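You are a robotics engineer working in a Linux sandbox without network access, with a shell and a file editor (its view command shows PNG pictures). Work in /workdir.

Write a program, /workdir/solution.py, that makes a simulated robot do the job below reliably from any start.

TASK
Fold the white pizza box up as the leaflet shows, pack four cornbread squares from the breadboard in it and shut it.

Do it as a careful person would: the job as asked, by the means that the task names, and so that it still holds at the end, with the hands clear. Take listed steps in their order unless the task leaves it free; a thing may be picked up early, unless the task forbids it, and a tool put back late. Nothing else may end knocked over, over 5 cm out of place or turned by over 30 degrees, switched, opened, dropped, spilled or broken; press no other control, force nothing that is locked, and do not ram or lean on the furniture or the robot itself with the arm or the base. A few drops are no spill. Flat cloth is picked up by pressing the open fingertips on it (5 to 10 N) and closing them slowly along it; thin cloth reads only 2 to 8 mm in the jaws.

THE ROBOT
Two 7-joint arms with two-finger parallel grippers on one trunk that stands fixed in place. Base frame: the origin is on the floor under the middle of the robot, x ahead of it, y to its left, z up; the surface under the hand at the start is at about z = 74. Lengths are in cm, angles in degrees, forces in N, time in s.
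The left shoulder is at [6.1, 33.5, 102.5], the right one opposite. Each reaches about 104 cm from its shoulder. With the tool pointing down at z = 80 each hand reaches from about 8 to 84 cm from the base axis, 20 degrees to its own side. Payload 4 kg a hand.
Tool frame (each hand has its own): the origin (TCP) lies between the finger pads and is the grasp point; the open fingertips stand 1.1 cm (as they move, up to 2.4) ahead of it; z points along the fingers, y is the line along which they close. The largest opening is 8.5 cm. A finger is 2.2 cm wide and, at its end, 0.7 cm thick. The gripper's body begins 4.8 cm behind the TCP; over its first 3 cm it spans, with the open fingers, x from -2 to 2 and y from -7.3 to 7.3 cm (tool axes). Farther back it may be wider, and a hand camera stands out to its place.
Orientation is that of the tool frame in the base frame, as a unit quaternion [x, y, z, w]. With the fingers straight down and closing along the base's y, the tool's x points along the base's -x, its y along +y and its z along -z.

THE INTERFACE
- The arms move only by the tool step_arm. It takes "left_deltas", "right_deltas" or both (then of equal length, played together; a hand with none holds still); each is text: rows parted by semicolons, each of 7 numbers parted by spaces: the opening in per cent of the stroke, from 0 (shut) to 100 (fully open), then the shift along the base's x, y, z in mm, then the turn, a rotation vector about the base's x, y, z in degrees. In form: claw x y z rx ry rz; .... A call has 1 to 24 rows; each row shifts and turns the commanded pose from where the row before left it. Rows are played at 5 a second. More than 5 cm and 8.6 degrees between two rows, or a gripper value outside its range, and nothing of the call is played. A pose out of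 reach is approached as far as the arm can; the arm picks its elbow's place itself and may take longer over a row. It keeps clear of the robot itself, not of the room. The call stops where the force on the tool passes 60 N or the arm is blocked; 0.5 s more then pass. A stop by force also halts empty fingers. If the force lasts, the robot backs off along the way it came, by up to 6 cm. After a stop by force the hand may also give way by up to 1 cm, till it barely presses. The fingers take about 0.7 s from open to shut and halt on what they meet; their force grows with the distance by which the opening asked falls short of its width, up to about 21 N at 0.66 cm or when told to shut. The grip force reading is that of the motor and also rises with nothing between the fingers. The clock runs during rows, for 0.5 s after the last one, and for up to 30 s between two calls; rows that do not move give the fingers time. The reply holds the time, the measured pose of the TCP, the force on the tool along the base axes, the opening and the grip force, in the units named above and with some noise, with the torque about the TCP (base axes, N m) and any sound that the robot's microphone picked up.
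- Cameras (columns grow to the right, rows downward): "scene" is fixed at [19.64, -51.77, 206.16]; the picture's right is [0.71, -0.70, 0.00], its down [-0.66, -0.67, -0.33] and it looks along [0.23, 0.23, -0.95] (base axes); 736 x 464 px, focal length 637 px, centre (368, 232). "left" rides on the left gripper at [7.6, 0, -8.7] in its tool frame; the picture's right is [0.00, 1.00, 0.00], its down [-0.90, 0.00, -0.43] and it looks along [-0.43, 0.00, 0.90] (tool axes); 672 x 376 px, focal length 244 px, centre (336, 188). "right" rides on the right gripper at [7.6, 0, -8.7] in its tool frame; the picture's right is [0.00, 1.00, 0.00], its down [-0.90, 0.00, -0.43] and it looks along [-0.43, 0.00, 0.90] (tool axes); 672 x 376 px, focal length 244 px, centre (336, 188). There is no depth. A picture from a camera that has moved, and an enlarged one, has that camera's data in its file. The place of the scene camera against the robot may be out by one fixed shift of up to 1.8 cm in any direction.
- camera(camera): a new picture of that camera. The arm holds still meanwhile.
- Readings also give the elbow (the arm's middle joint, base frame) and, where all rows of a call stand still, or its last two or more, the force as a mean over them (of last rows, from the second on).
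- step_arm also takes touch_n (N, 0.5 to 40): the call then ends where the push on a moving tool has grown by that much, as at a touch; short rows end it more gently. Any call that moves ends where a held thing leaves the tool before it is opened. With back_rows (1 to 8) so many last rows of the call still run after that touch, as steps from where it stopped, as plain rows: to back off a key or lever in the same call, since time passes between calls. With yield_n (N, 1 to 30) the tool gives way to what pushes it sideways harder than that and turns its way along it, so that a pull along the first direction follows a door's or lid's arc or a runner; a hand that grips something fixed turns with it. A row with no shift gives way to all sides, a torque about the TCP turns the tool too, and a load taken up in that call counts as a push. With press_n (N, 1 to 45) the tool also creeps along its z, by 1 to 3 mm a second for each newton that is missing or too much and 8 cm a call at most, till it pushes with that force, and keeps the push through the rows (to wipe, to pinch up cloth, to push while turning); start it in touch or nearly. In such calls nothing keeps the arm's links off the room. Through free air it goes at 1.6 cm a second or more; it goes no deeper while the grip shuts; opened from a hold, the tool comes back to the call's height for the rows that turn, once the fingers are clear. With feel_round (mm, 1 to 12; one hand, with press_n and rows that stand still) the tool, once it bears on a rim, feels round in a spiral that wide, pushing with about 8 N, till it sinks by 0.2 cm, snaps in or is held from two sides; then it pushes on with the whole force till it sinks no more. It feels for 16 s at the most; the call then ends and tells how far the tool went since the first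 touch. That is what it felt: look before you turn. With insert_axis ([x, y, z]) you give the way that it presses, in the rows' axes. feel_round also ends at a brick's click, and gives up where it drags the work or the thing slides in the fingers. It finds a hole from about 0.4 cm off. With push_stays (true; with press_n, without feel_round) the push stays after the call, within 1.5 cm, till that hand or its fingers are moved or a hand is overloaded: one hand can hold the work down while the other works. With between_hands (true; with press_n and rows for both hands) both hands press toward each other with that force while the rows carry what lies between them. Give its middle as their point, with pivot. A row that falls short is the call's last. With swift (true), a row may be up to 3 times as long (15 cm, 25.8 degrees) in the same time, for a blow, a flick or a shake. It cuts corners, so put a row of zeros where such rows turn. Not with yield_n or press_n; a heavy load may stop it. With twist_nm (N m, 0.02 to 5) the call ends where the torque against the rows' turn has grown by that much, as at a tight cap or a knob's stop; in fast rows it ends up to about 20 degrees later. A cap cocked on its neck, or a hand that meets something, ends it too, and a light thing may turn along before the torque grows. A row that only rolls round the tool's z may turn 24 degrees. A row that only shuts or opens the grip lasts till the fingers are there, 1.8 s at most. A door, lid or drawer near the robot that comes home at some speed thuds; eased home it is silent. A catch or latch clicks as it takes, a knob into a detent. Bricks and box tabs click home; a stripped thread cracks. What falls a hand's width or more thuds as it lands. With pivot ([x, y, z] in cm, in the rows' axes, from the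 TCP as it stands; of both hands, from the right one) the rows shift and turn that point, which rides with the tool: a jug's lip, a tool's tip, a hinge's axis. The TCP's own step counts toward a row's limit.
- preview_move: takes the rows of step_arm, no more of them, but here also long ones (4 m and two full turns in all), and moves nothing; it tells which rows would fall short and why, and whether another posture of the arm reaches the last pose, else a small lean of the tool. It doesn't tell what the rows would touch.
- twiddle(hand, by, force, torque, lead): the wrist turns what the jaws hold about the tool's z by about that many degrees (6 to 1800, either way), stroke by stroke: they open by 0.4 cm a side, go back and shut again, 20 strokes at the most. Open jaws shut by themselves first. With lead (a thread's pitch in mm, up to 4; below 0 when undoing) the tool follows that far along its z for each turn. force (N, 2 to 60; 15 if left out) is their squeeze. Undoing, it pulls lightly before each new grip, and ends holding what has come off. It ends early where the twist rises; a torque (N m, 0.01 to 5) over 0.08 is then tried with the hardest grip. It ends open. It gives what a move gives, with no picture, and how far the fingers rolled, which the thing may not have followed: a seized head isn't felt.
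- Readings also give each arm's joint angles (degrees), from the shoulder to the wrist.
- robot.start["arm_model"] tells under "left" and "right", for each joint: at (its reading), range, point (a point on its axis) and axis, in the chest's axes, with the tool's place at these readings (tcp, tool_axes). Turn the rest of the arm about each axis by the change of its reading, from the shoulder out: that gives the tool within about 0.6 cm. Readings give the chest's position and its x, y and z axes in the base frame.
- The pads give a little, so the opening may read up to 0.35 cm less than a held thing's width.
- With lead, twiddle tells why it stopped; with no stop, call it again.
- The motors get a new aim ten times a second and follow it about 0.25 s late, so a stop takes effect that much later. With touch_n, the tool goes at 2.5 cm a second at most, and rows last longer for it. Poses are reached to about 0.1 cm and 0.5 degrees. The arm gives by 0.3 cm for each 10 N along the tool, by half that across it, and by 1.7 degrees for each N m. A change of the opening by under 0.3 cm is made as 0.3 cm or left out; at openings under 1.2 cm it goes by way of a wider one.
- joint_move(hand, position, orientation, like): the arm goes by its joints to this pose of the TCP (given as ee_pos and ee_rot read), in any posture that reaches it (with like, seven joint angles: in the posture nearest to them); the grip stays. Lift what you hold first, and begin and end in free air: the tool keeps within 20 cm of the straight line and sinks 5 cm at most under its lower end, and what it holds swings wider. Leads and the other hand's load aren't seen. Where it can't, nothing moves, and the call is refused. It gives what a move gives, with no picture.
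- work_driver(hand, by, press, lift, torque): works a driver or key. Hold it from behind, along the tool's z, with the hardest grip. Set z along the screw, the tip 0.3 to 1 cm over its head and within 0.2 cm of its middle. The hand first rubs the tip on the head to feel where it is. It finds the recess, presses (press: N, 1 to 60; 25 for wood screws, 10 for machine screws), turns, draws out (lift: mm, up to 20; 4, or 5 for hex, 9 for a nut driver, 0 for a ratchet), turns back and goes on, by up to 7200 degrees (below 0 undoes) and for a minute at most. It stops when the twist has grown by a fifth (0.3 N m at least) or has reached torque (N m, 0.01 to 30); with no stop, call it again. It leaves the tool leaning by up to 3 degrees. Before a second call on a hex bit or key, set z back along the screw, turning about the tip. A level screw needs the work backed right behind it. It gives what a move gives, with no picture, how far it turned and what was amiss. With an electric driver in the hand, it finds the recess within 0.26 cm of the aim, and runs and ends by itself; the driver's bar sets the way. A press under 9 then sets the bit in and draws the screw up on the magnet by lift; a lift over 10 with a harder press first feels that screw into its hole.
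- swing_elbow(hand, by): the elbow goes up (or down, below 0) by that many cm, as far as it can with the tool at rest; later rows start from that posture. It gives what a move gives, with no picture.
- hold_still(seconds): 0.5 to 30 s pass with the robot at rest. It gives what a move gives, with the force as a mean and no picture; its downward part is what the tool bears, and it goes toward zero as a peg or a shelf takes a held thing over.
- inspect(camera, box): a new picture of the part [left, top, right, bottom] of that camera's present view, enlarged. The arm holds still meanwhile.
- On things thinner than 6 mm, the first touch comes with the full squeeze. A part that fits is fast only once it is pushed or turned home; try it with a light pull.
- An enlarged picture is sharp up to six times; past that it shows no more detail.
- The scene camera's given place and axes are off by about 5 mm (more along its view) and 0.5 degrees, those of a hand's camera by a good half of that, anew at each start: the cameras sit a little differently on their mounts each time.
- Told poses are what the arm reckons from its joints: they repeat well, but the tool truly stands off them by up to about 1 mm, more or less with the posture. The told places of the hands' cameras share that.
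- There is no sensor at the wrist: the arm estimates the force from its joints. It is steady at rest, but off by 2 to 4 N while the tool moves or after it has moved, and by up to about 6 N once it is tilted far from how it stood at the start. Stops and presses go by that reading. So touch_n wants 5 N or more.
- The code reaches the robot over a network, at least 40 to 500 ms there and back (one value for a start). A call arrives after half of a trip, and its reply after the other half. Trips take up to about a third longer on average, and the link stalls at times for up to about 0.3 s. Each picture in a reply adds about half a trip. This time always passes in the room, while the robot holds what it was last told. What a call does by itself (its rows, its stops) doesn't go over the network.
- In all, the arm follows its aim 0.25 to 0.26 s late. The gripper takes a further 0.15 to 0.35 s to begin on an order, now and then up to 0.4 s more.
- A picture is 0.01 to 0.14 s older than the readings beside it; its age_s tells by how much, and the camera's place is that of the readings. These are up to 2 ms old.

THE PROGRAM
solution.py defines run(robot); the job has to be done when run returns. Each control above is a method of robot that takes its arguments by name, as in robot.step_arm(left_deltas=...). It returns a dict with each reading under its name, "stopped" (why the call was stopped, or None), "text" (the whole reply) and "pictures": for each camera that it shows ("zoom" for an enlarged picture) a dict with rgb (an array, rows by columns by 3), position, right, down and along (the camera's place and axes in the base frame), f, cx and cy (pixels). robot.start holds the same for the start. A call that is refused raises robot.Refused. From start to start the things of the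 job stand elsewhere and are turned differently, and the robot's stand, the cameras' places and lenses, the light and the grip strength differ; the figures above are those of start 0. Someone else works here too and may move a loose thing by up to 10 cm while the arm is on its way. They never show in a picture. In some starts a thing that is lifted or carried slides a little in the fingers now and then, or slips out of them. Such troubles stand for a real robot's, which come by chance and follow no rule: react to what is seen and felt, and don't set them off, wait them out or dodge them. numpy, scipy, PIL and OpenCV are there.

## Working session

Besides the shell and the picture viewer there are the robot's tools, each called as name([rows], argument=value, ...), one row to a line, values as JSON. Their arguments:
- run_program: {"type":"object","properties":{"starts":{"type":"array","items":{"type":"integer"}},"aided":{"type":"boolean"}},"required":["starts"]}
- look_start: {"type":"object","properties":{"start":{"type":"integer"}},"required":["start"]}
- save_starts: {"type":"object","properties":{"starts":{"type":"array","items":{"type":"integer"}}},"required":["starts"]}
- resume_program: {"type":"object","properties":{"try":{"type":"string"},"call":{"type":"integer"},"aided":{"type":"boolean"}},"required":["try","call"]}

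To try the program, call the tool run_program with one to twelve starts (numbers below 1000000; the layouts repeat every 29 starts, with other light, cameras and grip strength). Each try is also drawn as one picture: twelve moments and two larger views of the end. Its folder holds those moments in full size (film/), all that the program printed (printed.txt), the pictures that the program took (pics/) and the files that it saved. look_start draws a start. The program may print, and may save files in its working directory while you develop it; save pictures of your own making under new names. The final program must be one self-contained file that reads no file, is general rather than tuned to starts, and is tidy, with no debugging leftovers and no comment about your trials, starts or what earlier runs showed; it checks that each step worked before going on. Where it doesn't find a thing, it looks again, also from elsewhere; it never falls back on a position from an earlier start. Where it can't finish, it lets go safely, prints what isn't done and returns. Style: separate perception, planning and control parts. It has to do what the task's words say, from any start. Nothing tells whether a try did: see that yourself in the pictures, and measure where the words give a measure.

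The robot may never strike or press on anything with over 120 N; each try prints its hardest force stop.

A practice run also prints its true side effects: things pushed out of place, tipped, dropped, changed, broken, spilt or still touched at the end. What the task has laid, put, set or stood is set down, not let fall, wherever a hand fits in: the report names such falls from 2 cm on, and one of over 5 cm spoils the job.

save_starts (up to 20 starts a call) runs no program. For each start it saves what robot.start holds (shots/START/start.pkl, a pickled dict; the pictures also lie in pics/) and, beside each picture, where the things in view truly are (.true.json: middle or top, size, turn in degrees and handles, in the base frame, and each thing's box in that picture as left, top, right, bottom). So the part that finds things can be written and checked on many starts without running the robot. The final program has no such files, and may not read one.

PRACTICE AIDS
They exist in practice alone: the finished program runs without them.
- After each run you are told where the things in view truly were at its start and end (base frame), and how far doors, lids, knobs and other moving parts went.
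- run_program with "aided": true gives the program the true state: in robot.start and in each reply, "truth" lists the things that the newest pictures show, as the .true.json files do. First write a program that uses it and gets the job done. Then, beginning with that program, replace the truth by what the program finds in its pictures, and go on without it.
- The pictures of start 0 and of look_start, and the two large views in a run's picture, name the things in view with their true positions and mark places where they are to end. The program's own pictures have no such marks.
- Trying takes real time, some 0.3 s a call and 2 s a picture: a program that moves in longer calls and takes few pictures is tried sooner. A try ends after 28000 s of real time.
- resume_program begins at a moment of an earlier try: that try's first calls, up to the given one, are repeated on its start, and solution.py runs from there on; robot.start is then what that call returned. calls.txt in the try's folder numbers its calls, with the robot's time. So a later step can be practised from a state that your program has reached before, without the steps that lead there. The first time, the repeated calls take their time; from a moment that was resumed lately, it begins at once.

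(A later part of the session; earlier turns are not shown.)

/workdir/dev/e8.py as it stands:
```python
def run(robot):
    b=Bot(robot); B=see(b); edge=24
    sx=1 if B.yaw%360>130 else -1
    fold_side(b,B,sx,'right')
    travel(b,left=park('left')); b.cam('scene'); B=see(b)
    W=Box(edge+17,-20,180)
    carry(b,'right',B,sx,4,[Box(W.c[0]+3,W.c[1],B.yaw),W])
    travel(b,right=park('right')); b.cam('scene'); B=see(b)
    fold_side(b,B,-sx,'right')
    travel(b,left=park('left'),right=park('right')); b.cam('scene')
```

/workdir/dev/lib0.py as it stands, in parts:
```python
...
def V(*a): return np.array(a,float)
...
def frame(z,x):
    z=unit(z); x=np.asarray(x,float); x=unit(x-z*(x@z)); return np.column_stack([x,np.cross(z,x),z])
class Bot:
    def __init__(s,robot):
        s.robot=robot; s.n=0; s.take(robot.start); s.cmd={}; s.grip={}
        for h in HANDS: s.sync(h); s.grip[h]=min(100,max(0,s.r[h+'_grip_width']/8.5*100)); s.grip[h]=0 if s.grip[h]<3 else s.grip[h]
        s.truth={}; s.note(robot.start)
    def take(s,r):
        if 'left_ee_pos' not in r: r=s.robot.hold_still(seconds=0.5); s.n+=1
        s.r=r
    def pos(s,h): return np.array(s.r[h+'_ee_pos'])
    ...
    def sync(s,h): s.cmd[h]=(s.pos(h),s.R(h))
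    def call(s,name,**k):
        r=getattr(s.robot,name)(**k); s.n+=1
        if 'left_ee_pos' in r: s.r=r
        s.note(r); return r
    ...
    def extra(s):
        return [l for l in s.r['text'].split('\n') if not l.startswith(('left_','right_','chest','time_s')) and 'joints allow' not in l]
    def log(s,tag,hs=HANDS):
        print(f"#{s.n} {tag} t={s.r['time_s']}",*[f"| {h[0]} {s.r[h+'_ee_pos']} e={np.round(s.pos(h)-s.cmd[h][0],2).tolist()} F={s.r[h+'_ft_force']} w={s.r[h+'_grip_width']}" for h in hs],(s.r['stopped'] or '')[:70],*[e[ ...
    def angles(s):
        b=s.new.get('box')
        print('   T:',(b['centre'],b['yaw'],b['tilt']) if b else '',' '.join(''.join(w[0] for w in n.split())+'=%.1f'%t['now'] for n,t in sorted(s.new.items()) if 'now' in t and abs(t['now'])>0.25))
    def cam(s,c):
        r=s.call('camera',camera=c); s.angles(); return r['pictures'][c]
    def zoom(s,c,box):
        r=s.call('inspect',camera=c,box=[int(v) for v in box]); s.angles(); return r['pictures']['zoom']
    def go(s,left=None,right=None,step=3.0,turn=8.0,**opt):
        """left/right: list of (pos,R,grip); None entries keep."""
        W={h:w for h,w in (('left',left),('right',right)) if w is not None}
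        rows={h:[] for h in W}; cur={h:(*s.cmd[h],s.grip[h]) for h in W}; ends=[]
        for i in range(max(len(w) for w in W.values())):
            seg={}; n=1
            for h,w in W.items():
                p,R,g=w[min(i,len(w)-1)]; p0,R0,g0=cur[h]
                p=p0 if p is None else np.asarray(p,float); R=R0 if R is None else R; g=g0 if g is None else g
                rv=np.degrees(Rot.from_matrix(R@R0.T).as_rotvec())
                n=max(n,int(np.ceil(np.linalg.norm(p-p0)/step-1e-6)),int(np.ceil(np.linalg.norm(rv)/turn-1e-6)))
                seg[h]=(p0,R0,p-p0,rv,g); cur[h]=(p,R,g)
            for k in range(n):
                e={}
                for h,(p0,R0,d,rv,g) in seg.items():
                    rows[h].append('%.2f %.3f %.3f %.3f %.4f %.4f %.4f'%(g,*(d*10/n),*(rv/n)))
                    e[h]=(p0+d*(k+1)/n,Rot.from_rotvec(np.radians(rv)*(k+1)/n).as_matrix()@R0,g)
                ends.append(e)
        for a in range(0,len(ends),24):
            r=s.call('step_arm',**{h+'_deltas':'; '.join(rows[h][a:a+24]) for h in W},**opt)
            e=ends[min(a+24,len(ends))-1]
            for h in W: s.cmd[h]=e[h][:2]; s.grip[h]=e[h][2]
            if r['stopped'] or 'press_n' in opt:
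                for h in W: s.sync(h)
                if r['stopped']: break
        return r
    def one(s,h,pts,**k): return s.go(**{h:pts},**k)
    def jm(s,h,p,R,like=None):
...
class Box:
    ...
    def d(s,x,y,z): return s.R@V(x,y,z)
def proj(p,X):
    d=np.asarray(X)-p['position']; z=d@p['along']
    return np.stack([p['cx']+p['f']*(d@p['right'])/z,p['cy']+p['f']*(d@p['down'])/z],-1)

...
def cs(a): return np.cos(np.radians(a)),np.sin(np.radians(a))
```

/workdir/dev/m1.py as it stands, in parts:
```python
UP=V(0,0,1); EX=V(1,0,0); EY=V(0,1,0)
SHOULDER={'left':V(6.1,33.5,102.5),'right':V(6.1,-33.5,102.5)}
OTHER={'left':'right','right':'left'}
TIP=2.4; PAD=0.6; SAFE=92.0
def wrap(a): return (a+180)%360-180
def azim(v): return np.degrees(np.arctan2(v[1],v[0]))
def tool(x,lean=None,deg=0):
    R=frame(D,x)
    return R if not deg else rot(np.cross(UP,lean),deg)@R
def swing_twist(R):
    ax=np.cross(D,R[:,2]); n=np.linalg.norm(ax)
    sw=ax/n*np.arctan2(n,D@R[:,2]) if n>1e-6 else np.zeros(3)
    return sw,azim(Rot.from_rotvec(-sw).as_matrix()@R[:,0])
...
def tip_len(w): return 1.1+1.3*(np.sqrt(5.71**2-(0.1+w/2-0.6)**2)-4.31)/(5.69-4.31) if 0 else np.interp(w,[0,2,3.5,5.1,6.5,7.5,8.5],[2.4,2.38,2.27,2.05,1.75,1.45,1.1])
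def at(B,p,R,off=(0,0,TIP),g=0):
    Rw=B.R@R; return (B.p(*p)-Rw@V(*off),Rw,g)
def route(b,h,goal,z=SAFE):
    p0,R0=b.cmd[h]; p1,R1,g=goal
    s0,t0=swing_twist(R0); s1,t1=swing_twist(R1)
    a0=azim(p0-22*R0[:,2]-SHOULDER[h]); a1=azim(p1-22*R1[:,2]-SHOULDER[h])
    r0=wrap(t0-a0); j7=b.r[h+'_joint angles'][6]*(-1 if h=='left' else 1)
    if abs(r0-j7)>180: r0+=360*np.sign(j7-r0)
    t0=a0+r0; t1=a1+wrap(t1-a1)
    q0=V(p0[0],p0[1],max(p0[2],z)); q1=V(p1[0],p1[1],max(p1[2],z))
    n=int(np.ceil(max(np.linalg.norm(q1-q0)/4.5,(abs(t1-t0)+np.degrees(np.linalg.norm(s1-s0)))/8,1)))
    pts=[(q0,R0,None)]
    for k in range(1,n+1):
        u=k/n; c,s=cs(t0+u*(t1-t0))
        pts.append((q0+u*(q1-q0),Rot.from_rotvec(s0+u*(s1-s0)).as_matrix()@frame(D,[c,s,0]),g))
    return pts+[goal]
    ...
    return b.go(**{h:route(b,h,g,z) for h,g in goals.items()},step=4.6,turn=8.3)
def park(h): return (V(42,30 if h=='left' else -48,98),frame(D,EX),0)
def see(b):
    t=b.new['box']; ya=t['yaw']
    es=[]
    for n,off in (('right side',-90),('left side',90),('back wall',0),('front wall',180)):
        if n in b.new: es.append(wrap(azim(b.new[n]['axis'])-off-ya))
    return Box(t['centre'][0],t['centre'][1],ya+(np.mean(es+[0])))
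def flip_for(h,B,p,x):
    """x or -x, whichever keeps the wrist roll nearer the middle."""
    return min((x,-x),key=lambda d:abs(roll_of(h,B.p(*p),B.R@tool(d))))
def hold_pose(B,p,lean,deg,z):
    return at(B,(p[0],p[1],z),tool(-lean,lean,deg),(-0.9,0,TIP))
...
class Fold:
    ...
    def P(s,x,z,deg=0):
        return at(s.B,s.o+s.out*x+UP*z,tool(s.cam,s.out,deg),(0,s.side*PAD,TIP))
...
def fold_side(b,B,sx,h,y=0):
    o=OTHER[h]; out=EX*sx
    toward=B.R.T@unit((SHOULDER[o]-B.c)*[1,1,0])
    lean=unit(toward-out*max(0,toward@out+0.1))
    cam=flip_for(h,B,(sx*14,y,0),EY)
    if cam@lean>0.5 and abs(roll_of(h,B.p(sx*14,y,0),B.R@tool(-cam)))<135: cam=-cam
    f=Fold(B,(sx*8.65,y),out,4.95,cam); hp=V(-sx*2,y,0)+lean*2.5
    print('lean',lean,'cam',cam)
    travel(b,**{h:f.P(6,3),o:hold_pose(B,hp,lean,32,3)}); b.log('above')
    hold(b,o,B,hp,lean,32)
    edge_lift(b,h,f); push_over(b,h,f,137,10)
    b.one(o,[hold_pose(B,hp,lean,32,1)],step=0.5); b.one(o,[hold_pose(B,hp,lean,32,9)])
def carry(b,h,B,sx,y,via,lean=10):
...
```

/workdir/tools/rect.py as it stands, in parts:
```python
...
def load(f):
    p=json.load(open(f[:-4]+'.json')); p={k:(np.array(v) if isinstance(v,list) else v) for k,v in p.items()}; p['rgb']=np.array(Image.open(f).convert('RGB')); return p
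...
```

```bash
cd /workdir && ls runs work work/* | head -80; python3 -c "
import pickle
s=pickle.load(open('shots/0/start.pkl','rb'))
print(s.keys())
m=s['arm_model']
for h in m: 
    print(h)
    for k,v in m[h].items(): print('  ',k,v)
"; cat shots/0/pics/*scene*.true.json | head -c 3500
```

```text
work/a.png
work/b.png
work/scenes0.png
work/scenes1.png
work/scenes2.png

runs:
003_start6
004_start3
005_start3
006_start3
007_start3
008_start3
009_start3
010_start3
011_start3
012_start3
013_start3
014_start1
015_start1

work:
a.png
b.png
scenes0.png
scenes1.png
scenes2.png
dict_keys(['stopped', 'text', 'time_s', 'left_ee_pos', 'left_ee_rot', 'left_ft_force', 'left_wrist_torque', 'left_grip_width', 'left_gripper_force', 'left_joint angles', 'left_elbow', 'right_ee_pos', 'right_ee_rot', 'right_ft_force', 'right_wrist_torque', 'right_grip_width', 'right_gripper_force', 'right_joint angles', 'right_elbow', 'chest position', 'chest axes', 'pictures', 'arm_model'])
left
   at [12.31, 35.88, -27.72, 69.15, 16.09, 78.68, 141.33]
   range [[-175.0, 175.0], [-126.0, 126.0], [-175.0, 175.0], [2.0, 145.0], [-175.0, 175.0], [-117.0, 117.0], [-175.0, 175.0]]
   point [[6.0, 33.0, -12.84], [6.11, 33.52, 0.0], [18.3, 31.52, 17.05], [29.99, 28.39, 34.27], [45.6, 15.14, 30.35], [53.7, 8.64, 28.27], [53.68, 8.62, 11.52]]
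   axis [[0.0, 0.0, -1.0], [0.2131, 0.977, 0.0], [0.5726, -0.1249, 0.8103], [0.5569, 0.7846, -0.2726], [0.7661, -0.612, -0.1964], [0.624, 0.7814, -0.0008], [-0.0006, -0.0006, -1.0]]
   slides [False, False, False, False, False, False, False]
   tcp [53.68, 8.61, -2.68]
   tool_axes [[-1.0, -0.001, 0.0006], [-0.001, 1.0, -0.0006], [-0.0006, -0.0006, -1.0]]
right
   at [-27.34, 31.26, -65.76, 82.71, 28.46, 84.04, 141.89]
   range [[-175.0, 175.0], [-126.0, 126.0], [-175.0, 175.0], [2.0, 145.0], [-175.0, 175.0], [-117.0, 117.0], [-175.0, 175.0]]
   point [[6.0, -33.0, -12.84], [5.75, -33.48, 0.0], [15.16, -39.06, 17.98], [24.53, -43.61, 36.27], [40.53, -30.37, 34.43], [48.82, -23.85, 33.34], [48.83, -23.84, 16.6]]
   axis [[0.0, 0.0, 1.0], [0.4593, 0.8883, 0.0], [-0.4609, 0.2383, -0.8548], [-0.5039, 0.7226, 0.4731], [-0.7831, -0.6134, 0.1028], [-0.6167, 0.7872, -0.0011], [-0.0014, 0.0002, 1.0]]
   slides [False, False, False, False, False, False, False]
   tcp [48.85, -23.85, 2.39]
   tool_axes [[-1.0, 0.0006, -0.0014], [0.0006, 1.0, -0.0002], [0.0014, -0.0002, -1.0]]
{"time_s": 0.0, "things": [{"name": "white pizza box", "centre": [63.2, -27.6, 74.2], "size": [17.3, 18.3, 0.3], "yaw": 161.0, "tilt": 0, "foot_top_z": [74.0, 74.3], "box": [386, 178, 484, 282]}, {"name": "cornbread square", "centre": [50.7, 4.8, 76.5], "size": [4.6, 5.2, 3.0], "yaw": 98.0, "tilt": 0, "foot_top_z": [75.0, 78.0], "box": [270, 149, 300, 180]}, {"name": "white pizza box inside", "top": [63.1, -27.7, 74.3], "size": [14.6, 14.6], "yaw": 161.0}, {"name": "cornbread square", "centre": [60.5, -2.5, 76.5], "size": [4.6, 5.2, 3.0], "yaw": 97.0, "tilt": 0, "foot_top_z": [75.0, 78.0], "box": [325, 142, 346, 170]}, {"name": "cornbread square", "centre": [51.3, -3.2, 76.5], "size": [4.6, 5.2, 3.0], "yaw": 94.0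, "tilt": 0, "foot_top_z": [75.0, 78.0], "box": [297, 170, 322, 202]}, {"name": "cornbread square", "centre": [59.9, 5.5, 76.5], "size": [4.6, 5.2, 3.0], "yaw": 92.0, "tilt": 0, "foot_top_z": [75.0, 78.0], "box": [298, 121, 328, 152]}, {"name": "breadboard", "centre": [55.6, 1.2, 74.5], "size": [15.0, 19.0, 1.0], "yaw": 95.0, "tilt": 0, "foot_top_z": [74.0, 75.0], "box": [260, 118, 340, 215]}, {"name": "napkin", "centre": [55.7, 22.2, 75.8], "corners": [[43.8, 18.3, 75.5], [65.3, 18.4, 74.1], [64.5, 27.9, 74.8], [44.6, 31.0, 74.1]], "top_z": 80.1, "own_corners": [[59.8, 24.4, 74.1], [65.3, 18.4, 74.1], [57.2, 13.4, 74.1], [44.6, 31.0, 74.1]], "lies_open": 0.29, "box": [191, 76, 285, 149]}, {"name": "white pizza box right side", "centre": [52.6, -24.0, 74.2], "moves": "turns", "axis": [0.32, 0.95, 0.0], "pivot": [55.0, -24.8, 74.2], "now": -0.0, "shut_open": [90.0, 0.0], "box": [371, 231, 412, 291]}, {"name": "white pizza box right back ear", "centre": [49.0, -35.0, 74.2], "handles": [[48.7, -37.1, 74.2]], "moves": "turns", "axis": [-0.95, 0.32, 0.0], "pivot": [49.8, -32.4, 74.2], "now": -0.0, "shut_open": [90.0, 0.0], "box": [392, 281, 423, 311]}, {"name": "white pizza box right front ear", "centre": [56.4, -12.9, 74.2], "handles": [[57.5, -10.9, 74.2]], "moves": "turns", "axis": [0.95, -0.32, 0.0], "pivot": [55.4, -15.6, 74.2], "now": -0.0, "shut_open": [90.0, 0.0]}, {"name": "white pizza box back wall", "centre": [59.5, -38.6, 74.2], "moves": "turns", "axis": [-0.95, 0.32, 0.0], "pivot": [60.2, -36.2, 74.2], "now": -0.1, "shut_open": [90.0, 0.0], "box": [413, 248, 495, 303]}, {"name": "white pizza box inner wall", "centre": [68.6, -11.3, 74.2], "handles": [[69.1, -9.8, 74.2]], "moves": "turns", "axis": [0.95, -0.32, 0.0], "pivot": [67.8, -13.6, 74.2], "now": 0.0, "shut_open":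 [90.0, 0.0], "box": [400, 142, 430, 170]}, {"name": "white pizza box front wall", "centre": [66.9, -16.5, 74.2], "moves": "turns", "axis": [0.95, -0.32, 0.0], "pivot": [66.1, -18.9, 74.2], "now": -0.0, "shut_open": [90.0, 0.0], "box": [393, 160, 443, 200]}, {"name": "white pizza box wall top", "centre": [67.7, -13.9, 74.2], "moves": "turns", "axis": [0.95, -0.32, 0.0], "pivot": [67.6, -14.2, 74.2], "now": -0.0, "shut_open": [90.0, 0.0], "box": [403, 159, 432, 173]}, {"name": "white pizza box right lid wing", "centre": [46.2, -46.2, 74.1], "handles": [[44.6, -46.8, 74.1]], "moves": "turns", "axis": [0.32, 0.95, 0.0], "pivot": [48.2, -46.5, 74.1], "now": 0.0, "shut_open": [90.0, 0.0], "box": [419, 304, 463, 375]}]}
```

View /workdir/start0/pics/000_scene.png

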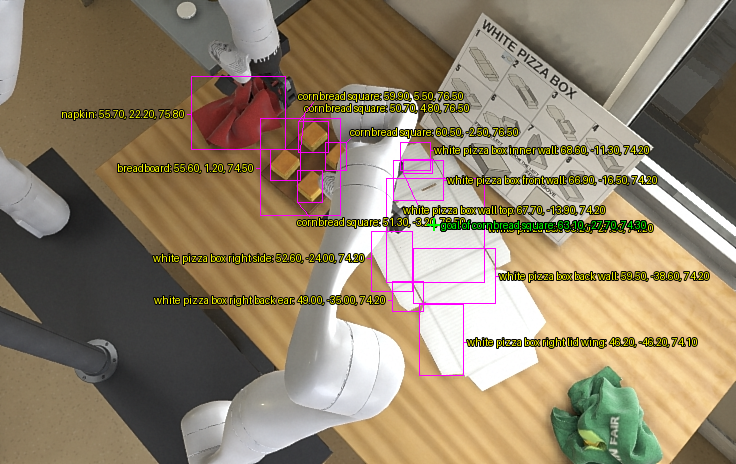

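```bash
cd /workdir && cat runs/015_start1/printed.txt | cut -c1-420 | head -30; head -c 1500 runs/015_start1/calls.txt; ls runs/015_start1; python3 - <<'E'
import json,glob
for n in range(29):
    f=glob.glob(f'shots/{n}/pics/*.true.json'); d={}
    for x in f:
        for t in json.load(open(x))['things']: d.setdefault(t['name'],t)
    b=d.get('white pizza box'); br=d.get('breadboard'); nap=d.get('napkin')
    print(n,b and (b['centre'][:2],b['yaw']%360),br and (br['centre'][:2],br['yaw']),nap and nap['centre'][:2],[ (k,v['centre'][:2]) for k,v in d.items() if 'shirt' in k.lower()])
E
```

```text
lean [-0.19888251 -0.98002334  0.        ] cam [0. 1. 0.]
#2 above t=8.1 | l [63.0, -13.89, 92.8] e=[-1.03, 2.17, 13.29] F=[-1.7, -0.4, -0.1] w=0.0 | r [47.26, -15.75, 82.01] e=[1.26, -1.12, 2.61] F=[-1.2, 0.9, -2.5] w=0.0 
#4 hold t=10.9 | l [63.05, -13.86, 88.88] e=[-0.98, 2.2, 13.27] F=[-1.3, -1.3, 2.6] w=0.0 
#6 edge t=15.9 | r [49.77, -16.45, 79.11] e=[1.2, -1.18, 2.61] F=[-1.1, 2.0, -3.5] w=0.0 
#7 lifted t=20.5 | r [51.56, -16.87, 83.4] e=[1.25, -1.17, 2.61] F=[-1.4, 3.1, -4.3] w=0.0 
   T: ([60.8, -18.3, 74.1], 166.0, 0) 
   T: ([60.8, -18.3, 74.1], 166.0, 0) 
#9 over t=28.2 | r [55.38, -17.82, 81.83] e=[1.18, -1.16, 2.55] F=[0.3, 0.4, -1.6] w=0.0 
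   T: ([60.8, -18.3, 74.1], 166.0, 0) 
   T: ([60.8, -18.3, 74.1], 166.0, 0) 
   T: ([60.8, -18.3, 74.1], 166.0, 0) 
#18 grip t=43.5 | r [51.84, -21.03, 81.23] e=[1.17, -1.12, 2.55] F=[0.0, -0.8, -2.6] w=0.0 
   T: ([60.8, -18.3, 74.1], 166.0, 0) 
#19 carried t=47.4 | r [32.76, -25.11, 81.29] e=[1.21, -1.11, 2.61] F=[-0.7, 2.1, -1.7] w=0.0 
   T: ([60.8, -18.3, 74.1], 166.0, 0) 
   T: ([60.8, -18.3, 74.1], 166.0, 0) 
   T: ([60.8, -18.3, 74.1], 166.0, 0) 
lean [ 0.87016245 -0.49276497  0.        ] cam [-0. -1. -0.]
#24 above t=56.9 | l [62.75, -14.11, 95.31] e=[6.08, 1.64, 15.8] F=[-0.8, 0.2, 2.6] w=0.0 | r [46.47, -46.54, 99.98] e=[-29.13, -24.57, 20.58] F=[-1.0, 0.8, -2.1] w=0.0  left hand out of reach, approached as far as the arm can: row 2 (row 2: joint 4 at its end (1 is at the shoulder); short by 4.1 cm and 4.0 degrees)
#26 hold t=59.6 | l [62.7, -14.1, 91.4] e=[6.03, 1.65, 15.79] F=[-1.5, 1.1, 1.7] w=0.0 
#28 edge t=65.4 | r [43.93, -45.84, 97.16] e=[-29.1, -24.51, 20.66] F=[0.3, 0.7, -1.3] w=0.0 
#29 lifted t=70.0 | r [42.19, -45.42, 101.44] e=[-29.1, -24.52, 20.65] F=[-0.5, 0.2, -2.5] w=0.0 
   T: ([60.8, -18.3, 74.1], 166.0, 0) 
   T: ([60.8, -18.3, 74.1], 166.0, 0) 
#31 over t=77.8 | r [38.42, -44.43, 99.88] e=[-28.98, -24.49, 20.6] F=[-1.1, 1.7, -0.9] w=0.0 
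   T: ([60.8, -18.3, 74.1], 166.0, 0) 
   T: ([60.8, -18.3, 74.1], 166.0, 0) 
   T: ([60.8, -18.3, 74.1], 166.0, 0) 
1 3.9 s step_arm
2 8.1 s step_arm
3 9.1 s step_arm
4 10.9 s step_arm
5 11.9 s step_arm
6 15.9 s step_arm
7 20.5 s step_arm
8 23.3 s step_arm
9 28.2 s step_arm
10 30.2 s step_arm
11 31.6 s step_arm
12 32.6 s step_arm
13 33.4 s step_arm
14 33.5 s camera
15 39.0 s step_arm
16 40.1 s step_arm
17 41.5 s step_arm
18 43.5 s step_arm
19 47.4 s step_arm
20 49.2 s step_arm
21 50.9 s step_arm
22 54.9 s step_arm
23 55.0 s camera
24 56.9 s step_arm
25 57.8 s step_arm
26 59.6 s step_arm
27 61.4 s step_arm
28 65.4 s step_arm
29 70.0 s step_arm
30 72.8 s step_arm
31 77.8 s step_arm
32 79.8 s step_arm
33 81.2 s step_arm
34 82.2 s step_arm
35 83.0 s step_arm
36 83.1 s camera
calls.txt
film
film.png
pics
printed.txt
solution.py
0 ([63.2, -27.6], 161.0) ([55.6, 1.2], 95.0) [55.7, 22.2] []
1 ([60.8, -18.3], 166.0) None [60.7, 32.2] []
2 ([59.9, -22.7], 194.0) ([55.3, 8.5], -57.0) [55.7, 32.2] []
3 ([61.1, -10.9], 79.0) None [65.7, 37.2] []
4 ([52.9, -38.7], 95.0) ([64.8, -2.9], 95.0) [55.7, 22.2] []
5 ([57.1, -29.4], 57.0) ([62.6, 2.8], -94.0) [55.7, 27.2] []
6 ([64.3, -20.0], 73.0) None None []
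7 ([63.8, -25.8], 51.0) ([68.1, 9.3], -97.0) [65.7, 32.2] []
8 ([59.3, -11.8], 160.0) ([64.3, 20.8], -84.0) [55.7, 42.2] []
9 ([63.5, -16.7], 140.0) ([68.0, 13.7], 85.0) [60.7, 32.2] []
10 ([55.1, -26.9], 165.0) None None []
11 ([67.9, -14.2], 155.0) ([58.5, 11.8], -70.0) None []
12 ([66.0, -15.7], 177.0) ([66.1, 18.8], -16.0) [55.7, 42.2] []
13 ([52.2, -25.3], 166.0) None None []
14 ([64.4, -17.7], 113.0) ([64.8, 14.8], 167.0) None []
15 ([60.5, -30.0], 147.0) ([58.4, 7.1], -80.0) [55.7, 27.2] []
16 ([51.3, -27.5], 197.0) ([54.9, 8.7], 146.0) None []
17 ([60.9, -28.3], 164.0) ([61.0, 0.7], 83.0) [60.7, 22.2] []
18 ([63.9, -18.5], 202.0) None [65.7, 37.2] []
19 ([57.2, -20.4], 105.0) ([60.6, 14.9], -81.0) [55.7, 37.2] []
20 ([64.0, -26.1], 180.0) ([64.9, 7.2], 171.0) [60.7, 27.2] []
21 ([60.5, -21.9], 114.0) None [60.7, 27.2] []
22 ([68.2, -9.1], 157.0) ([71.7, 20.0], -89.0) [65.7, 37.2] []
23 ([68.1, -28.4], 168.0) ([68.3, 7.0], -108.0) [60.7, 27.2] []
24 ([70.0, -28.9], 146.0) ([65.5, 1.6], 83.0) [65.7, 22.2] []
25 ([61.6, -26.9], 142.0) ([60.3, 11.2], 80.0) [55.7, 32.2] []
26 ([61.5, -17.1], 119.0) ([66.2, 12.0], -6.0) [65.7, 32.2] []
27 ([66.6, -25.8], 181.0) ([69.6, 7.8], -74.0) [65.7, 27.2] []
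28 ([61.2, -29.1], 34.0) None None []
```

```bash
cd /workdir && python3 - <<'E'
s=open('dev/lib0.py').read()
s=s.replace("""            if r['stopped'] or 'press_n' in opt:
                for h in W: s.sync(h)
                if r['stopped']: break
""","""            short='out of reach' in r['text']
            if r['stopped'] or short or 'press_n' in opt:
                if short or (r['stopped'] and 'touch_n' not in opt): s.log('!!',list(W))
                for h in W: s.sync(h)
                if short: raise Short(' '.join(s.extra())[:300])
                if r['stopped']: break
            elif any('click' in e or 'thud' in e or 'crack' in e for e in s.extra()): print('   sound #%d'%s.n,*s.extra())
""")
s=s.replace("class Bot:","class Short(Exception): pass\nclass Bot:")
s=s.replace("    def one(s,h,pts","""    def preview(s,**W):
        rows={}
        for h,w in W.items():
            p0,R0=s.cmd[h]; rows[h]=[]
            for p,R,g in w:
                rows[h].append('%.2f %.3f %.3f %.3f %.4f %.4f %.4f'%(g or 0,*((p-p0)*10),*np.degrees(Rot.from_matrix(R@R0.T).as_rotvec()))); p0,R0=p,R
        r=s.robot.preview_move(**{h+'_deltas':'; '.join(v) for h,v in rows.items()}); s.n+=1
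        return r['text']
    def one(s,h,pts""")
open('dev/lib0.py','w').write(s)
m=open('dev/m1.py').read()
a=m.index('def route('); z=m.index('def park(')
m=m[:a]+'''WRIST=31.0
def route(b,h,goal,z=SAFE):
    p0,R0=b.cmd[h]; p1,R1,g=goal
    q0=V(p0[0],p0[1],max(p0[2],z)); q1=V(p1[0],p1[1],max(p1[2],z))
    w0=q0-WRIST*R0[:,2]-SHOULDER[h]; w1=q1-WRIST*R1[:,2]-SHOULDER[h]
    s0,t0=swing_twist(R0); s1,t1=swing_twist(R1); a0,a1=azim(w0),azim(w1)
    r0=wrap(t0-a0); j7=b.r[h+'_joint angles'][6]*(-1 if h=='left' else 1)
    if abs(r0-j7)>180: r0+=360*np.sign(j7-r0)
    t0=a0+r0; t1=a1+wrap(t1-a1)
    n=int(np.ceil(max(np.linalg.norm(q1-q0)/4.2,(abs(t1-t0)+np.degrees(np.linalg.norm(s1-s0)))/8,1)))
    pts=[(q0,R0,None)] if q0[2]>p0[2]+0.01 else []
    for k in range(1,n+1):
        u=k/n; c,s=cs(t0+u*(t1-t0)); R=Rot.from_rotvec(s0+u*(s1-s0)).as_matrix()@frame(D,[c,s,0])
        w=w0+u*(w1-w0); d=np.hypot(*w[:2]); least=min(34,np.hypot(*w0[:2])*(1-u)+u*np.hypot(*w1[:2]))
        if d<least: w[:2]*=least/d
        p=SHOULDER[h]+w+WRIST*R[:,2]; p[2]=q0[2]+u*(q1[2]-q0[2])
        pts.append((p,R,g))
    return pts+[goal]
def travel(b,z=SAFE,**goals):
    return b.go(**{h:route(b,h,g,z) for h,g in goals.items()},step=4.6,turn=8.3)
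'''+m[z:]
m=m.replace("SAFE=92.0","SAFE=87.0")
m=m.replace("travel(b,**{h:f.P(6,3),o:hold_pose(B,hp,lean,32,3)}); b.log('above')","travel(b,**{h:park(h)}); travel(b,**{o:hold_pose(B,hp,lean,32,3)}); b.log('above',[o]); travel(b,**{h:f.P(6,3)}); b.log('above',[h])")
m+='''
def watch(b,B):
    p=b.robot.start['pictures']['scene'] if 'scene' in b.robot.start['pictures'] else b.call('camera',camera='scene')['pictures']['scene']
    uv=proj(p,np.array([B.p(x,y,0) for x,y in ((-11,-12),(11,-12),(-11,28),(11,28),(0,-17),(0,33))]))
    lo=np.clip(uv.min(0),0,[735,463]); hi=np.clip(uv.max(0),0,[735,463])
    b.zoom('scene',[*lo,*hi]); print('   seen',len(b.new),[n for n in b.new if 'now' not in b.new[n]])
'''
open('dev/m1.py','w').write(m)
open('dev/e8.py','w').write('''def run(robot):
    b=Bot(robot); B=see(b); edge=24
    travel(b,left=park('left'),right=park('right')); watch(b,B)
    sx=1 if B.yaw%360>130 else -1
    fold_side(b,B,sx,'right')
    travel(b,left=park('left')); B=see(b)
    W=Box(edge+20,-20,180)
    carry(b,'right',B,sx,4,[W])
    B=see(b)
    fold_side(b,B,-sx,'right')
    travel(b,left=park('left'),right=park('right')); b.cam('scene')
''')
E
./mk dev/lib0.py dev/m1.py dev/e8.py
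```

```text
(no output)
```

run_program(starts=[1], aided=true)

```text
start 1: the program crashed; ended at 11 s after 4 calls; force stops 0; side effects: none; picture: runs/016_start1/film.png
truly, at the start (base frame, cm): white pizza box middle [60.8, -18.3, 74.1], turned 166.0 degrees; cornbread square middle [68.2, 7.6, 76.5], turned 90.0 degrees; white pizza box inside top [60.7, -18.4, 74.3], turned 166.0 degrees; cornbread square middle [59.3, 15.9, 76.5], turned 91.0 degrees; cornbread square middle [59.0, 7.9, 76.5], turned 87.0 degrees; cornbread square middle [68.5, 15.6, 76.5], turned 85.0 degrees; white pizza box right side middle [50.0, -15.6, 74.1], turned to 0.0 degrees (shut 90.0, open 0.0); white pizza box right back ear middle [47.2, -26.8, 74.1], turned to 0.0 degrees (shut 90.0, open 0.0); white pizza box back wall middle [57.9, -29.5, 74.1], turned to -0.0 degrees (shut 90.0, open 0.0); white pizza box right front ear middle [52.9, -4.2, 74.1], turned to -0.0 degrees (shut 90.0, open 0.0); white pizza box front wall middle [63.6, -7.0, 74.1], turned to -0.0 degrees (shut 90.0, open 0.0); white pizza box right lid wing middle [45.3, -38.2, 74.1], turned to 0.0 degrees (shut 90.0, open 0.0); napkin middle [60.7, 32.2, 75.8], its own corners [[64.8, 34.4, 74.1], [70.3, 28.4, 74.1], [62.2, 23.3, 74.1], [49.6, 41.0, 74.1]], 29% lying open; white pizza box wall top middle [64.3, -4.3, 74.1], turned to -0.0 degrees (shut 90.0, open 0.0); white pizza box left side middle [71.5, -21.0, 74.1], turned to 0.0 degrees (shut 90.0, open 0.0); white pizza box lid middle [55.2, -40.3, 74.1], turned to 0.0 degrees (shut 90.0, open 0.0)
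truly, at the end (base frame, cm): white pizza box middle [60.8, -18.3, 74.1], turned 166.0 degrees; cornbread square middle [68.2, 7.6, 76.5], turned 90.0 degrees; white pizza box inside top [60.7, -18.4, 74.3], turned 166.0 degrees; cornbread square middle [59.3, 15.9, 76.5], turned 91.0 degrees; cornbread square middle [59.0, 7.9, 76.5], turned 87.0 degrees; cornbread square middle [68.5, 15.6, 76.5], turned 85.0 degrees; white pizza box front wall middle [63.6, -7.0, 74.1], turned to -0.0 degrees (shut 90.0, open 0.0); white pizza box left side middle [71.5, -21.0, 74.1], turned to 0.0 degrees (shut 90.0, open 0.0); white pizza box wall top middle [64.3, -4.3, 74.1], turned to -0.0 degrees (shut 90.0, open 0.0); white pizza box left front ear middle [74.4, -9.6, 74.1], turned to -0.0 degrees (shut 90.0, open 0.0); white pizza box right side middle [50.0, -15.6, 74.1], turned to 0.0 degrees (shut 90.0, open 0.0); white pizza box inner wall middle [64.9, -1.6, 74.1], turned to -0.0 degrees (shut 90.0, open 0.0); white pizza box back wall middle [57.9, -29.5, 74.1], turned to -0.0 degrees (shut 90.0, open 0.0); white pizza box right front ear middle [52.9, -4.2, 74.1], turned to -0.0 degrees (shut 90.0, open 0.0); white pizza box left back ear middle [68.7, -32.2, 74.1], turned to 0.0 degrees (shut 90.0, open 0.0); white pizza box right back ear middle [47.2, -26.8, 74.1], turned to 0.0 degrees (shut 90.0, open 0.0)
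truly, parts that move: white pizza box right side turns from 90 (shut) to 0 (open) degrees: 0 at the start, 0 to 0 on the way, 0 at the end; white pizza box right back ear turns from 90 (shut) to 0 (open) degrees: 0 at the start, 0 to 0 on the way, 0 at the end; white pizza box back wall turns from 90 (shut) to 0 (open) degrees: -0 at the start, -0 to -0 on the way, -0 at the end; white pizza box right front ear turns from 90 (shut) to 0 (open) degrees: -0 at the start, -0 to -0 on the way, -0 at the end; white pizza box front wall turns from 90 (shut) to 0 (open) degrees: -0 at the start, -0 to -0 on the way, -0 at the end; white pizza box right lid wing turns from 90 (shut) to 0 (open) degrees: 0 at the start, 0 to 0 on the way, 0 at the end; white pizza box wall top turns from 90 (shut) to 0 (open) degrees: -0 at the start, -0 to -0 on the way, -0 at the end; white pizza box left side turns from 90 (shut) to 0 (open) degrees: 0 at the start, 0 to 0 on the way, 0 at the end
   T: ([60.8, -18.3, 74.1], 166.0, 0) 
   seen 13 ['box', 'cornbread square', 'inside', 'napkin', 'breadboard', 'green t-shirt']
lean [-0.19888251 -0.98002334  0.        ] cam [0. 1. 0.]
#4 !! t=11.4 | l [63.55, -15.43, 86.98] e=[-0.48, 0.63, 7.47] F=[-0.7, -1.2, 1.6] w=0.0  left hand out of reach, approached as far as the arm can: row 19 (row 19: joint 4 at its end (1 is at the shoulder); short by 0.8 cm and 2.0 degrees)
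Traceback (most recent call last):
  File "solution.py", line 218, in run
    fold_side(b,B,sx,'right')
    ~~~~~~~~~^^^^^^^^^^^^^^^^
  File "solution.py", line 182, in fold_side
    travel(b,**{h:park(h)}); travel(b,**{o:hold_pose(B,hp,lean,32,3)}); b.log('above',[o]); travel(b,**{h:f.P(6,3)}); b.log('above',[h])
                             ~~~~~~^^^^^^^^^^^^^^^^^^^^^^^^^^^^^^^^^^^
  File "solution.py", line 133, in travel
    return b.go(**{h:route(b,h,g,z) for h,g in goals.items()},step=4.6,turn=8.3)
           ~~~~^^^^^^^^^^^^^^^^^^^^^^^^^^^^^^^^^^^^^^^^^^^^^^^^^^^^^^^^^^^^^^^^^
  File "solution.py", line 69, in go
    if short: raise Short(' '.join(s.extra())[:300])
              ^^^^^^^^^^^^^^^^^^^^^^^^^^^^^^^^^^^^^^
<run_path>.Short: left hand out of reach, approached as far as the arm can: row 19 (row 19: joint 4 at its end (1 is at the shoulder); short by 0.8 cm and 2.0 degrees)
```

```bash
cd /workdir && ls runs/003_start6/pics runs/004_start3/pics | head -40; ls pics | head
```

```text
ls: cannot access 'runs/003_start6/pics': No such file or directory
ls: cannot access 'runs/004_start3/pics': No such file or directory
```

```bash
cd /workdir && cat >> dev/m1.py <<'E'
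class Panel:
    """2D frame of a hinge: u outward from the hinge, z above the table."""
    def __init__(s,B,hinge,out,L,cam):
        s.B=B; s.o=V(hinge[0],hinge[1],0); s.out=out; s.L=L; s.cam=cam
    def pose(s,mid,phi,w,g=None):
        """mid: point between the fingertips; phi: lean inward."""
        return at(s.B,s.o+s.out*mid[0]+UP*mid[1],tool(s.cam,-s.out,phi),(0,0,tip_len(w)),w/0.085 if g is None else g)
    def edge(s,th):
        c,n=cs(th); return V(s.L*c+0.15*n,0.15+s.L*n-0.15*c)
    def along(s,th,r,w,g=None,dz=0):
        c,n=cs(th); return s.pose((r*c,0.15+r*n+dz),th-90,w,g)
def pinch_lift(b,h,f,top=72,press=1.3,slip=1.0,bias=0.3,parts=6):
    L=f.L; gap=0.5
    b.one(h,[f.pose((L+gap-4.25,0.8),-2,8.5)],step=2)
    b.one(h,[f.pose((L+gap-4.25,0.15-press),-2,8.5)]*2,step=0.3); b.log('press',[h])
    pts=[]
    for w in np.arange(8.15,7.3,-0.35): pts+=[f.pose((L+gap-4.25-bias*(8.5-w)/1.05,0.15-press),-2,w)]*2
    b.one(h,pts); b.log('pinch',[h]); b.angles()
    a0=L-w; wq=w; pts=[]
    ths=np.arange(2,top+1,2.)
    for th in ths:
        E=f.edge(th); phi=-2
        for _ in range(3):
            A=V(a0+slip*th/top,0.3+0.7*max(0,np.sin(np.radians(phi)))); phi=azim(E-A)
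        w=np.linalg.norm(E-A)
        if w<wq-0.15: wq-=0.32
        pts.append(f.pose((A+E)/2-V(bias,press*np.interp(th,[0,top],[1,0.8])),phi,w,wq/0.085))
    for k in np.array_split(np.arange(len(pts)),parts):
        b.one(h,[pts[i] for i in k]); b.log('th %d'%ths[k[-1]],[h]); b.angles()
    p,R,g=pts[-1]
    b.one(h,[(p+UP*press*0.8,R,g),(p+UP*(press+0.3),R,100),(p+UP*(press+4),R,100)],step=0.5); b.angles()
E
cat > dev/e9.py <<'E'
def run(robot):
    b=Bot(robot); B=see(b); edge=24
    travel(b,left=park('left'),right=park('right'))
    p=robot.start['pictures']['scene']; b.cam('scene'); b.zoom('scene',[370,0,736,260])
    watch(b,B)
    h='right'
    f=Panel(B,(8.65,0),EX,4.95,flip_for(h,B,(10,0,0),EY))
    travel(b,right=f.pose((1,4),0,8.5))
    pinch_lift(b,h,f)
    b.call('camera',camera='scene')
E
./mk dev/lib0.py dev/m1.py dev/e9.py
```

```text
(no output)
```

run_program(starts=[1], aided=true)

```text
start 1: the program crashed; ended at 27 s after 15 calls; force stops 0; side effects: pizza is still touched; picture: runs/017_start1/film.png
truly, at the start (base frame, cm): white pizza box middle [60.8, -18.3, 74.1], turned 166.0 degrees; cornbread square middle [68.2, 7.6, 76.5], turned 90.0 degrees; white pizza box inside top [60.7, -18.4, 74.3], turned 166.0 degrees; cornbread square middle [59.3, 15.9, 76.5], turned 91.0 degrees; cornbread square middle [59.0, 7.9, 76.5], turned 87.0 degrees; cornbread square middle [68.5, 15.6, 76.5], turned 85.0 degrees; white pizza box right side middle [50.0, -15.6, 74.1], turned to 0.0 degrees (shut 90.0, open 0.0); white pizza box right back ear middle [47.2, -26.8, 74.1], turned to 0.0 degrees (shut 90.0, open 0.0); white pizza box back wall middle [57.9, -29.5, 74.1], turned to -0.0 degrees (shut 90.0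, open 0.0); white pizza box right front ear middle [52.9, -4.2, 74.1], turned to -0.0 degrees (shut 90.0, open 0.0); white pizza box front wall middle [63.6, -7.0, 74.1], turned to -0.0 degrees (shut 90.0, open 0.0); white pizza box right lid wing middle [45.3, -38.2, 74.1], turned to 0.0 degrees (shut 90.0, open 0.0); napkin middle [60.7, 32.2, 75.8], its own corners [[64.8, 34.4, 74.1], [70.3, 28.4, 74.1], [62.2, 23.3, 74.1], [49.6, 41.0, 74.1]], 29% lying open; white pizza box wall top middle [64.3, -4.3, 74.1], turned to -0.0 degrees (shut 90.0, open 0.0); white pizza box left side middle [71.5, -21.0, 74.1], turned to 0.0 degrees (shut 90.0, open 0.0); white pizza box lid middle [55.2, -40.3, 74.1], turned to 0.0 degrees (shut 90.0, open 0.0)
truly, at the end (base frame, cm): white pizza box middle [60.0, -17.9, 74.1], turned 166.0 degrees; cornbread square middle [68.2, 7.6, 76.5], turned 90.0 degrees; white pizza box inside top [59.9, -18.1, 74.3], turned 166.0 degrees; cornbread square middle [59.3, 15.9, 76.5], turned 91.0 degrees; cornbread square middle [59.0, 7.9, 76.5], turned 87.0 degrees; cornbread square middle [68.5, 15.6, 76.5], turned 85.0 degrees; white pizza box right side middle [49.2, -15.3, 74.4], turned to 4.7 degrees (shut 90.0, open 0.0); white pizza box right back ear middle [46.5, -26.5, 74.4], turned to 0.0 degrees (shut 90.0, open 0.0); white pizza box back wall middle [57.2, -29.2, 74.1], turned to 0.0 degrees (shut 90.0, open 0.0); white pizza box right front ear middle [52.0, -3.9, 74.4], turned to 0.0 degrees (shut 90.0, open 0.0); white pizza box front wall middle [62.8, -6.6, 74.2], turned to 0.1 degrees (shut 90.0, open 0.0); white pizza box wall top middle [63.4, -3.9, 74.2], turned to -0.0 degrees (shut 90.0, open 0.0); white pizza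 box left side middle [70.8, -20.6, 74.2], turned to 0.0 degrees (shut 90.0, open 0.0); white pizza box inner wall middle [64.1, -1.3, 74.2], turned to 0.0 degrees (shut 90.0, open 0.0); white pizza box left back ear middle [68.0, -31.8, 74.2], turned to 0.0 degrees (shut 90.0, open 0.0); white pizza box left front ear middle [73.6, -9.2, 74.2], turned to 0.0 degrees (shut 90.0, open 0.0)
truly, parts that move: white pizza box right side turns from 90 (shut) to 0 (open) degrees: 0 at the start, 0 to 20.8 on the way, 4.7 at the end; white pizza box right back ear turns from 90 (shut) to 0 (open) degrees: 0 at the start, 0 to 0 on the way, 0 at the end; white pizza box back wall turns from 90 (shut) to 0 (open) degrees: -0 at the start, -0 to -0 on the way, 0 at the end; white pizza box right front ear turns from 90 (shut) to 0 (open) degrees: -0 at the start, -0 to -0 on the way, 0 at the end; white pizza box front wall turns from 90 (shut) to 0 (open) degrees: -0 at the start, -0 to 0.1 on the way, 0.1 at the end; white pizza box right lid wing turns from 90 (shut) to 0 (open) degrees: 0 at the start, 0 to 0 on the way, 0 at the end; white pizza box wall top turns from 90 (shut) to 0 (open) degrees: -0 at the start, -0 to -0 on the way, -0 at the end; white pizza box left side turns from 90 (shut) to 0 (open) degrees: 0 at the start, 0 to 0 on the way, 0 at the end
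6, 1.24] F=[-5.4, -1.2, 24.4] w=8.56 
#8 pinch t=14.1 | r [51.47, -16.01, 75.43] e=[-0.01, -0.02, 1.12] F=[-8.0, -0.8, 22.4] w=7.92 
   T: ([60.8, -18.2, 74.1], 166.0, 0) 
#9 th 12 t=16.4 | r [51.68, -15.98, 75.93] e=[0.08, 0.04, 0.97] F=[-6.4, 1.7, 16.0] w=7.6 
   T: ([61.0, -18.2, 74.1], 166.0, 0) rs=8.7
#10 th 24 t=18.7 | r [51.92, -16.0, 76.57] e=[0.04, 0.09, 0.96] F=[-5.8, 0.4, 16.5] w=7.2 
   T: ([61.0, -18.2, 74.1], 166.0, 0) rs=20.8
#11 !! t=20.2 | r [52.33, -16.23, 76.17] e=[0.04, -0.04, -0.02] F=[-1.4, 1.9, -1.7] w=6.84 stopped in row 3 (right hand): the held thing left the tool; the comma
#11 th 36 t=20.2 | r [52.33, -16.23, 76.17] e=[0.0, 0.0, 0.0] F=[-1.4, 1.9, -1.7] w=6.84 stopped in row 3 (right hand): the held thing left the tool; the comma
   T: ([60.2, -18.1, 74.1], 166.0, 0) rs=4.7
#12 th 48 t=22.0 | r [52.94, -16.33, 76.78] e=[0.12, -0.01, 0.13] F=[-1.6, -0.1, 1.5] w=6.36 
   T: ([60.0, -18.0, 74.1], 166.0, 0) rs=4.7
#13 th 60 t=23.8 | r [53.6, -16.52, 77.09] e=[0.14, -0.04, 0.13] F=[-0.4, -1.4, 1.1] w=5.72 
   T: ([60.0, -18.0, 74.1], 166.0, 0) rs=4.7
#14 th 72 t=26.0 | r [54.24, -16.65, 77.39] e=[0.07, 0.01, 0.32] F=[-2.1, -0.1, 5.8] w=5.28 
   T: ([60.0, -17.9, 74.1], 166.0, 0) rs=4.7
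#15 !! t=26.8 | r [54.24, -16.65, 77.39] e=[0.07, 0.01, -4.98] F=[-2.2, -0.1, 5.5] w=5.28  right hand out of reach, approached as far as the arm can: row 1 (row 1: joint 6 at its end (1 is at the shoulder); short by 0.3 cm and 2.0 degrees)
Traceback (most recent call last):
  File "solution.py", line 253, in run
    pinch_lift(b,h,f)
    ~~~~~~~~~~^^^^^^^
  File "solution.py", line 244, in pinch_lift
    b.one(h,[(p+UP*press*0.8,R,g),(p+UP*(press+0.3),R,100),(p+UP*(press+4),R,100)],step=0.5); b.angles()
    ~~~~~^^^^^^^^^^^^^^^^^^^^^^^^^^^^^^^^^^^^^^^^^^^^^^^^^^^^^^^^^^^^^^^^^^^^^^^^^^^^^^^^^^^
  File "solution.py", line 81, in one
    def one(s,h,pts,**k): return s.go(**{h:pts},**k)
                                 ~~~~^^^^^^^^^^^^^^^
  File "solution.py", line 69, in go
    if short: raise Short(' '.join(s.extra())[:300])
              ^^^^^^^^^^^^^^^^^^^^^^^^^^^^^^^^^^^^^^
<run_path>.Short: right hand out of reach, approached as far as the arm can: row 1 (row 1: joint 6 at its end (1 is at the shoulder); short by 0.3 cm and 2.0 degrees)
```

```bash
cd /workdir && ls runs/017_start1/pics; head -8 runs/017_start1/printed.txt | cut -c1-250
```

```text
000_left.json
000_left.png
000_right.json
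000_right.png
000_scene.json
000_scene.png
003_scene.json
003_scene.png
004_zoom.json
004_zoom.png
005_zoom.json
005_zoom.png
   T: ([60.8, -18.3, 74.1], 166.0, 0) 
   T: ([60.8, -18.3, 74.1], 166.0, 0) 
   T: ([60.8, -18.3, 74.1], 166.0, 0) 
   seen 13 ['box', 'cornbread square', 'inside', 'napkin', 'breadboard', 'green t-shirt']
#7 press t=12.3 | r [51.27, -16.08, 75.19] e=[0.07, -0.16, 1.24] F=[-5.4, -1.2, 24.4] w=8.56 
#8 pinch t=14.1 | r [51.47, -16.01, 75.43] e=[-0.01, -0.02, 1.12] F=[-8.0, -0.8, 22.4] w=7.92 
   T: ([60.8, -18.2, 74.1], 166.0, 0) 
#9 th 12 t=16.4 | r [51.68, -15.98, 75.93] e=[0.08, 0.04, 0.97] F=[-6.4, 1.7, 16.0] w=7.6 
```

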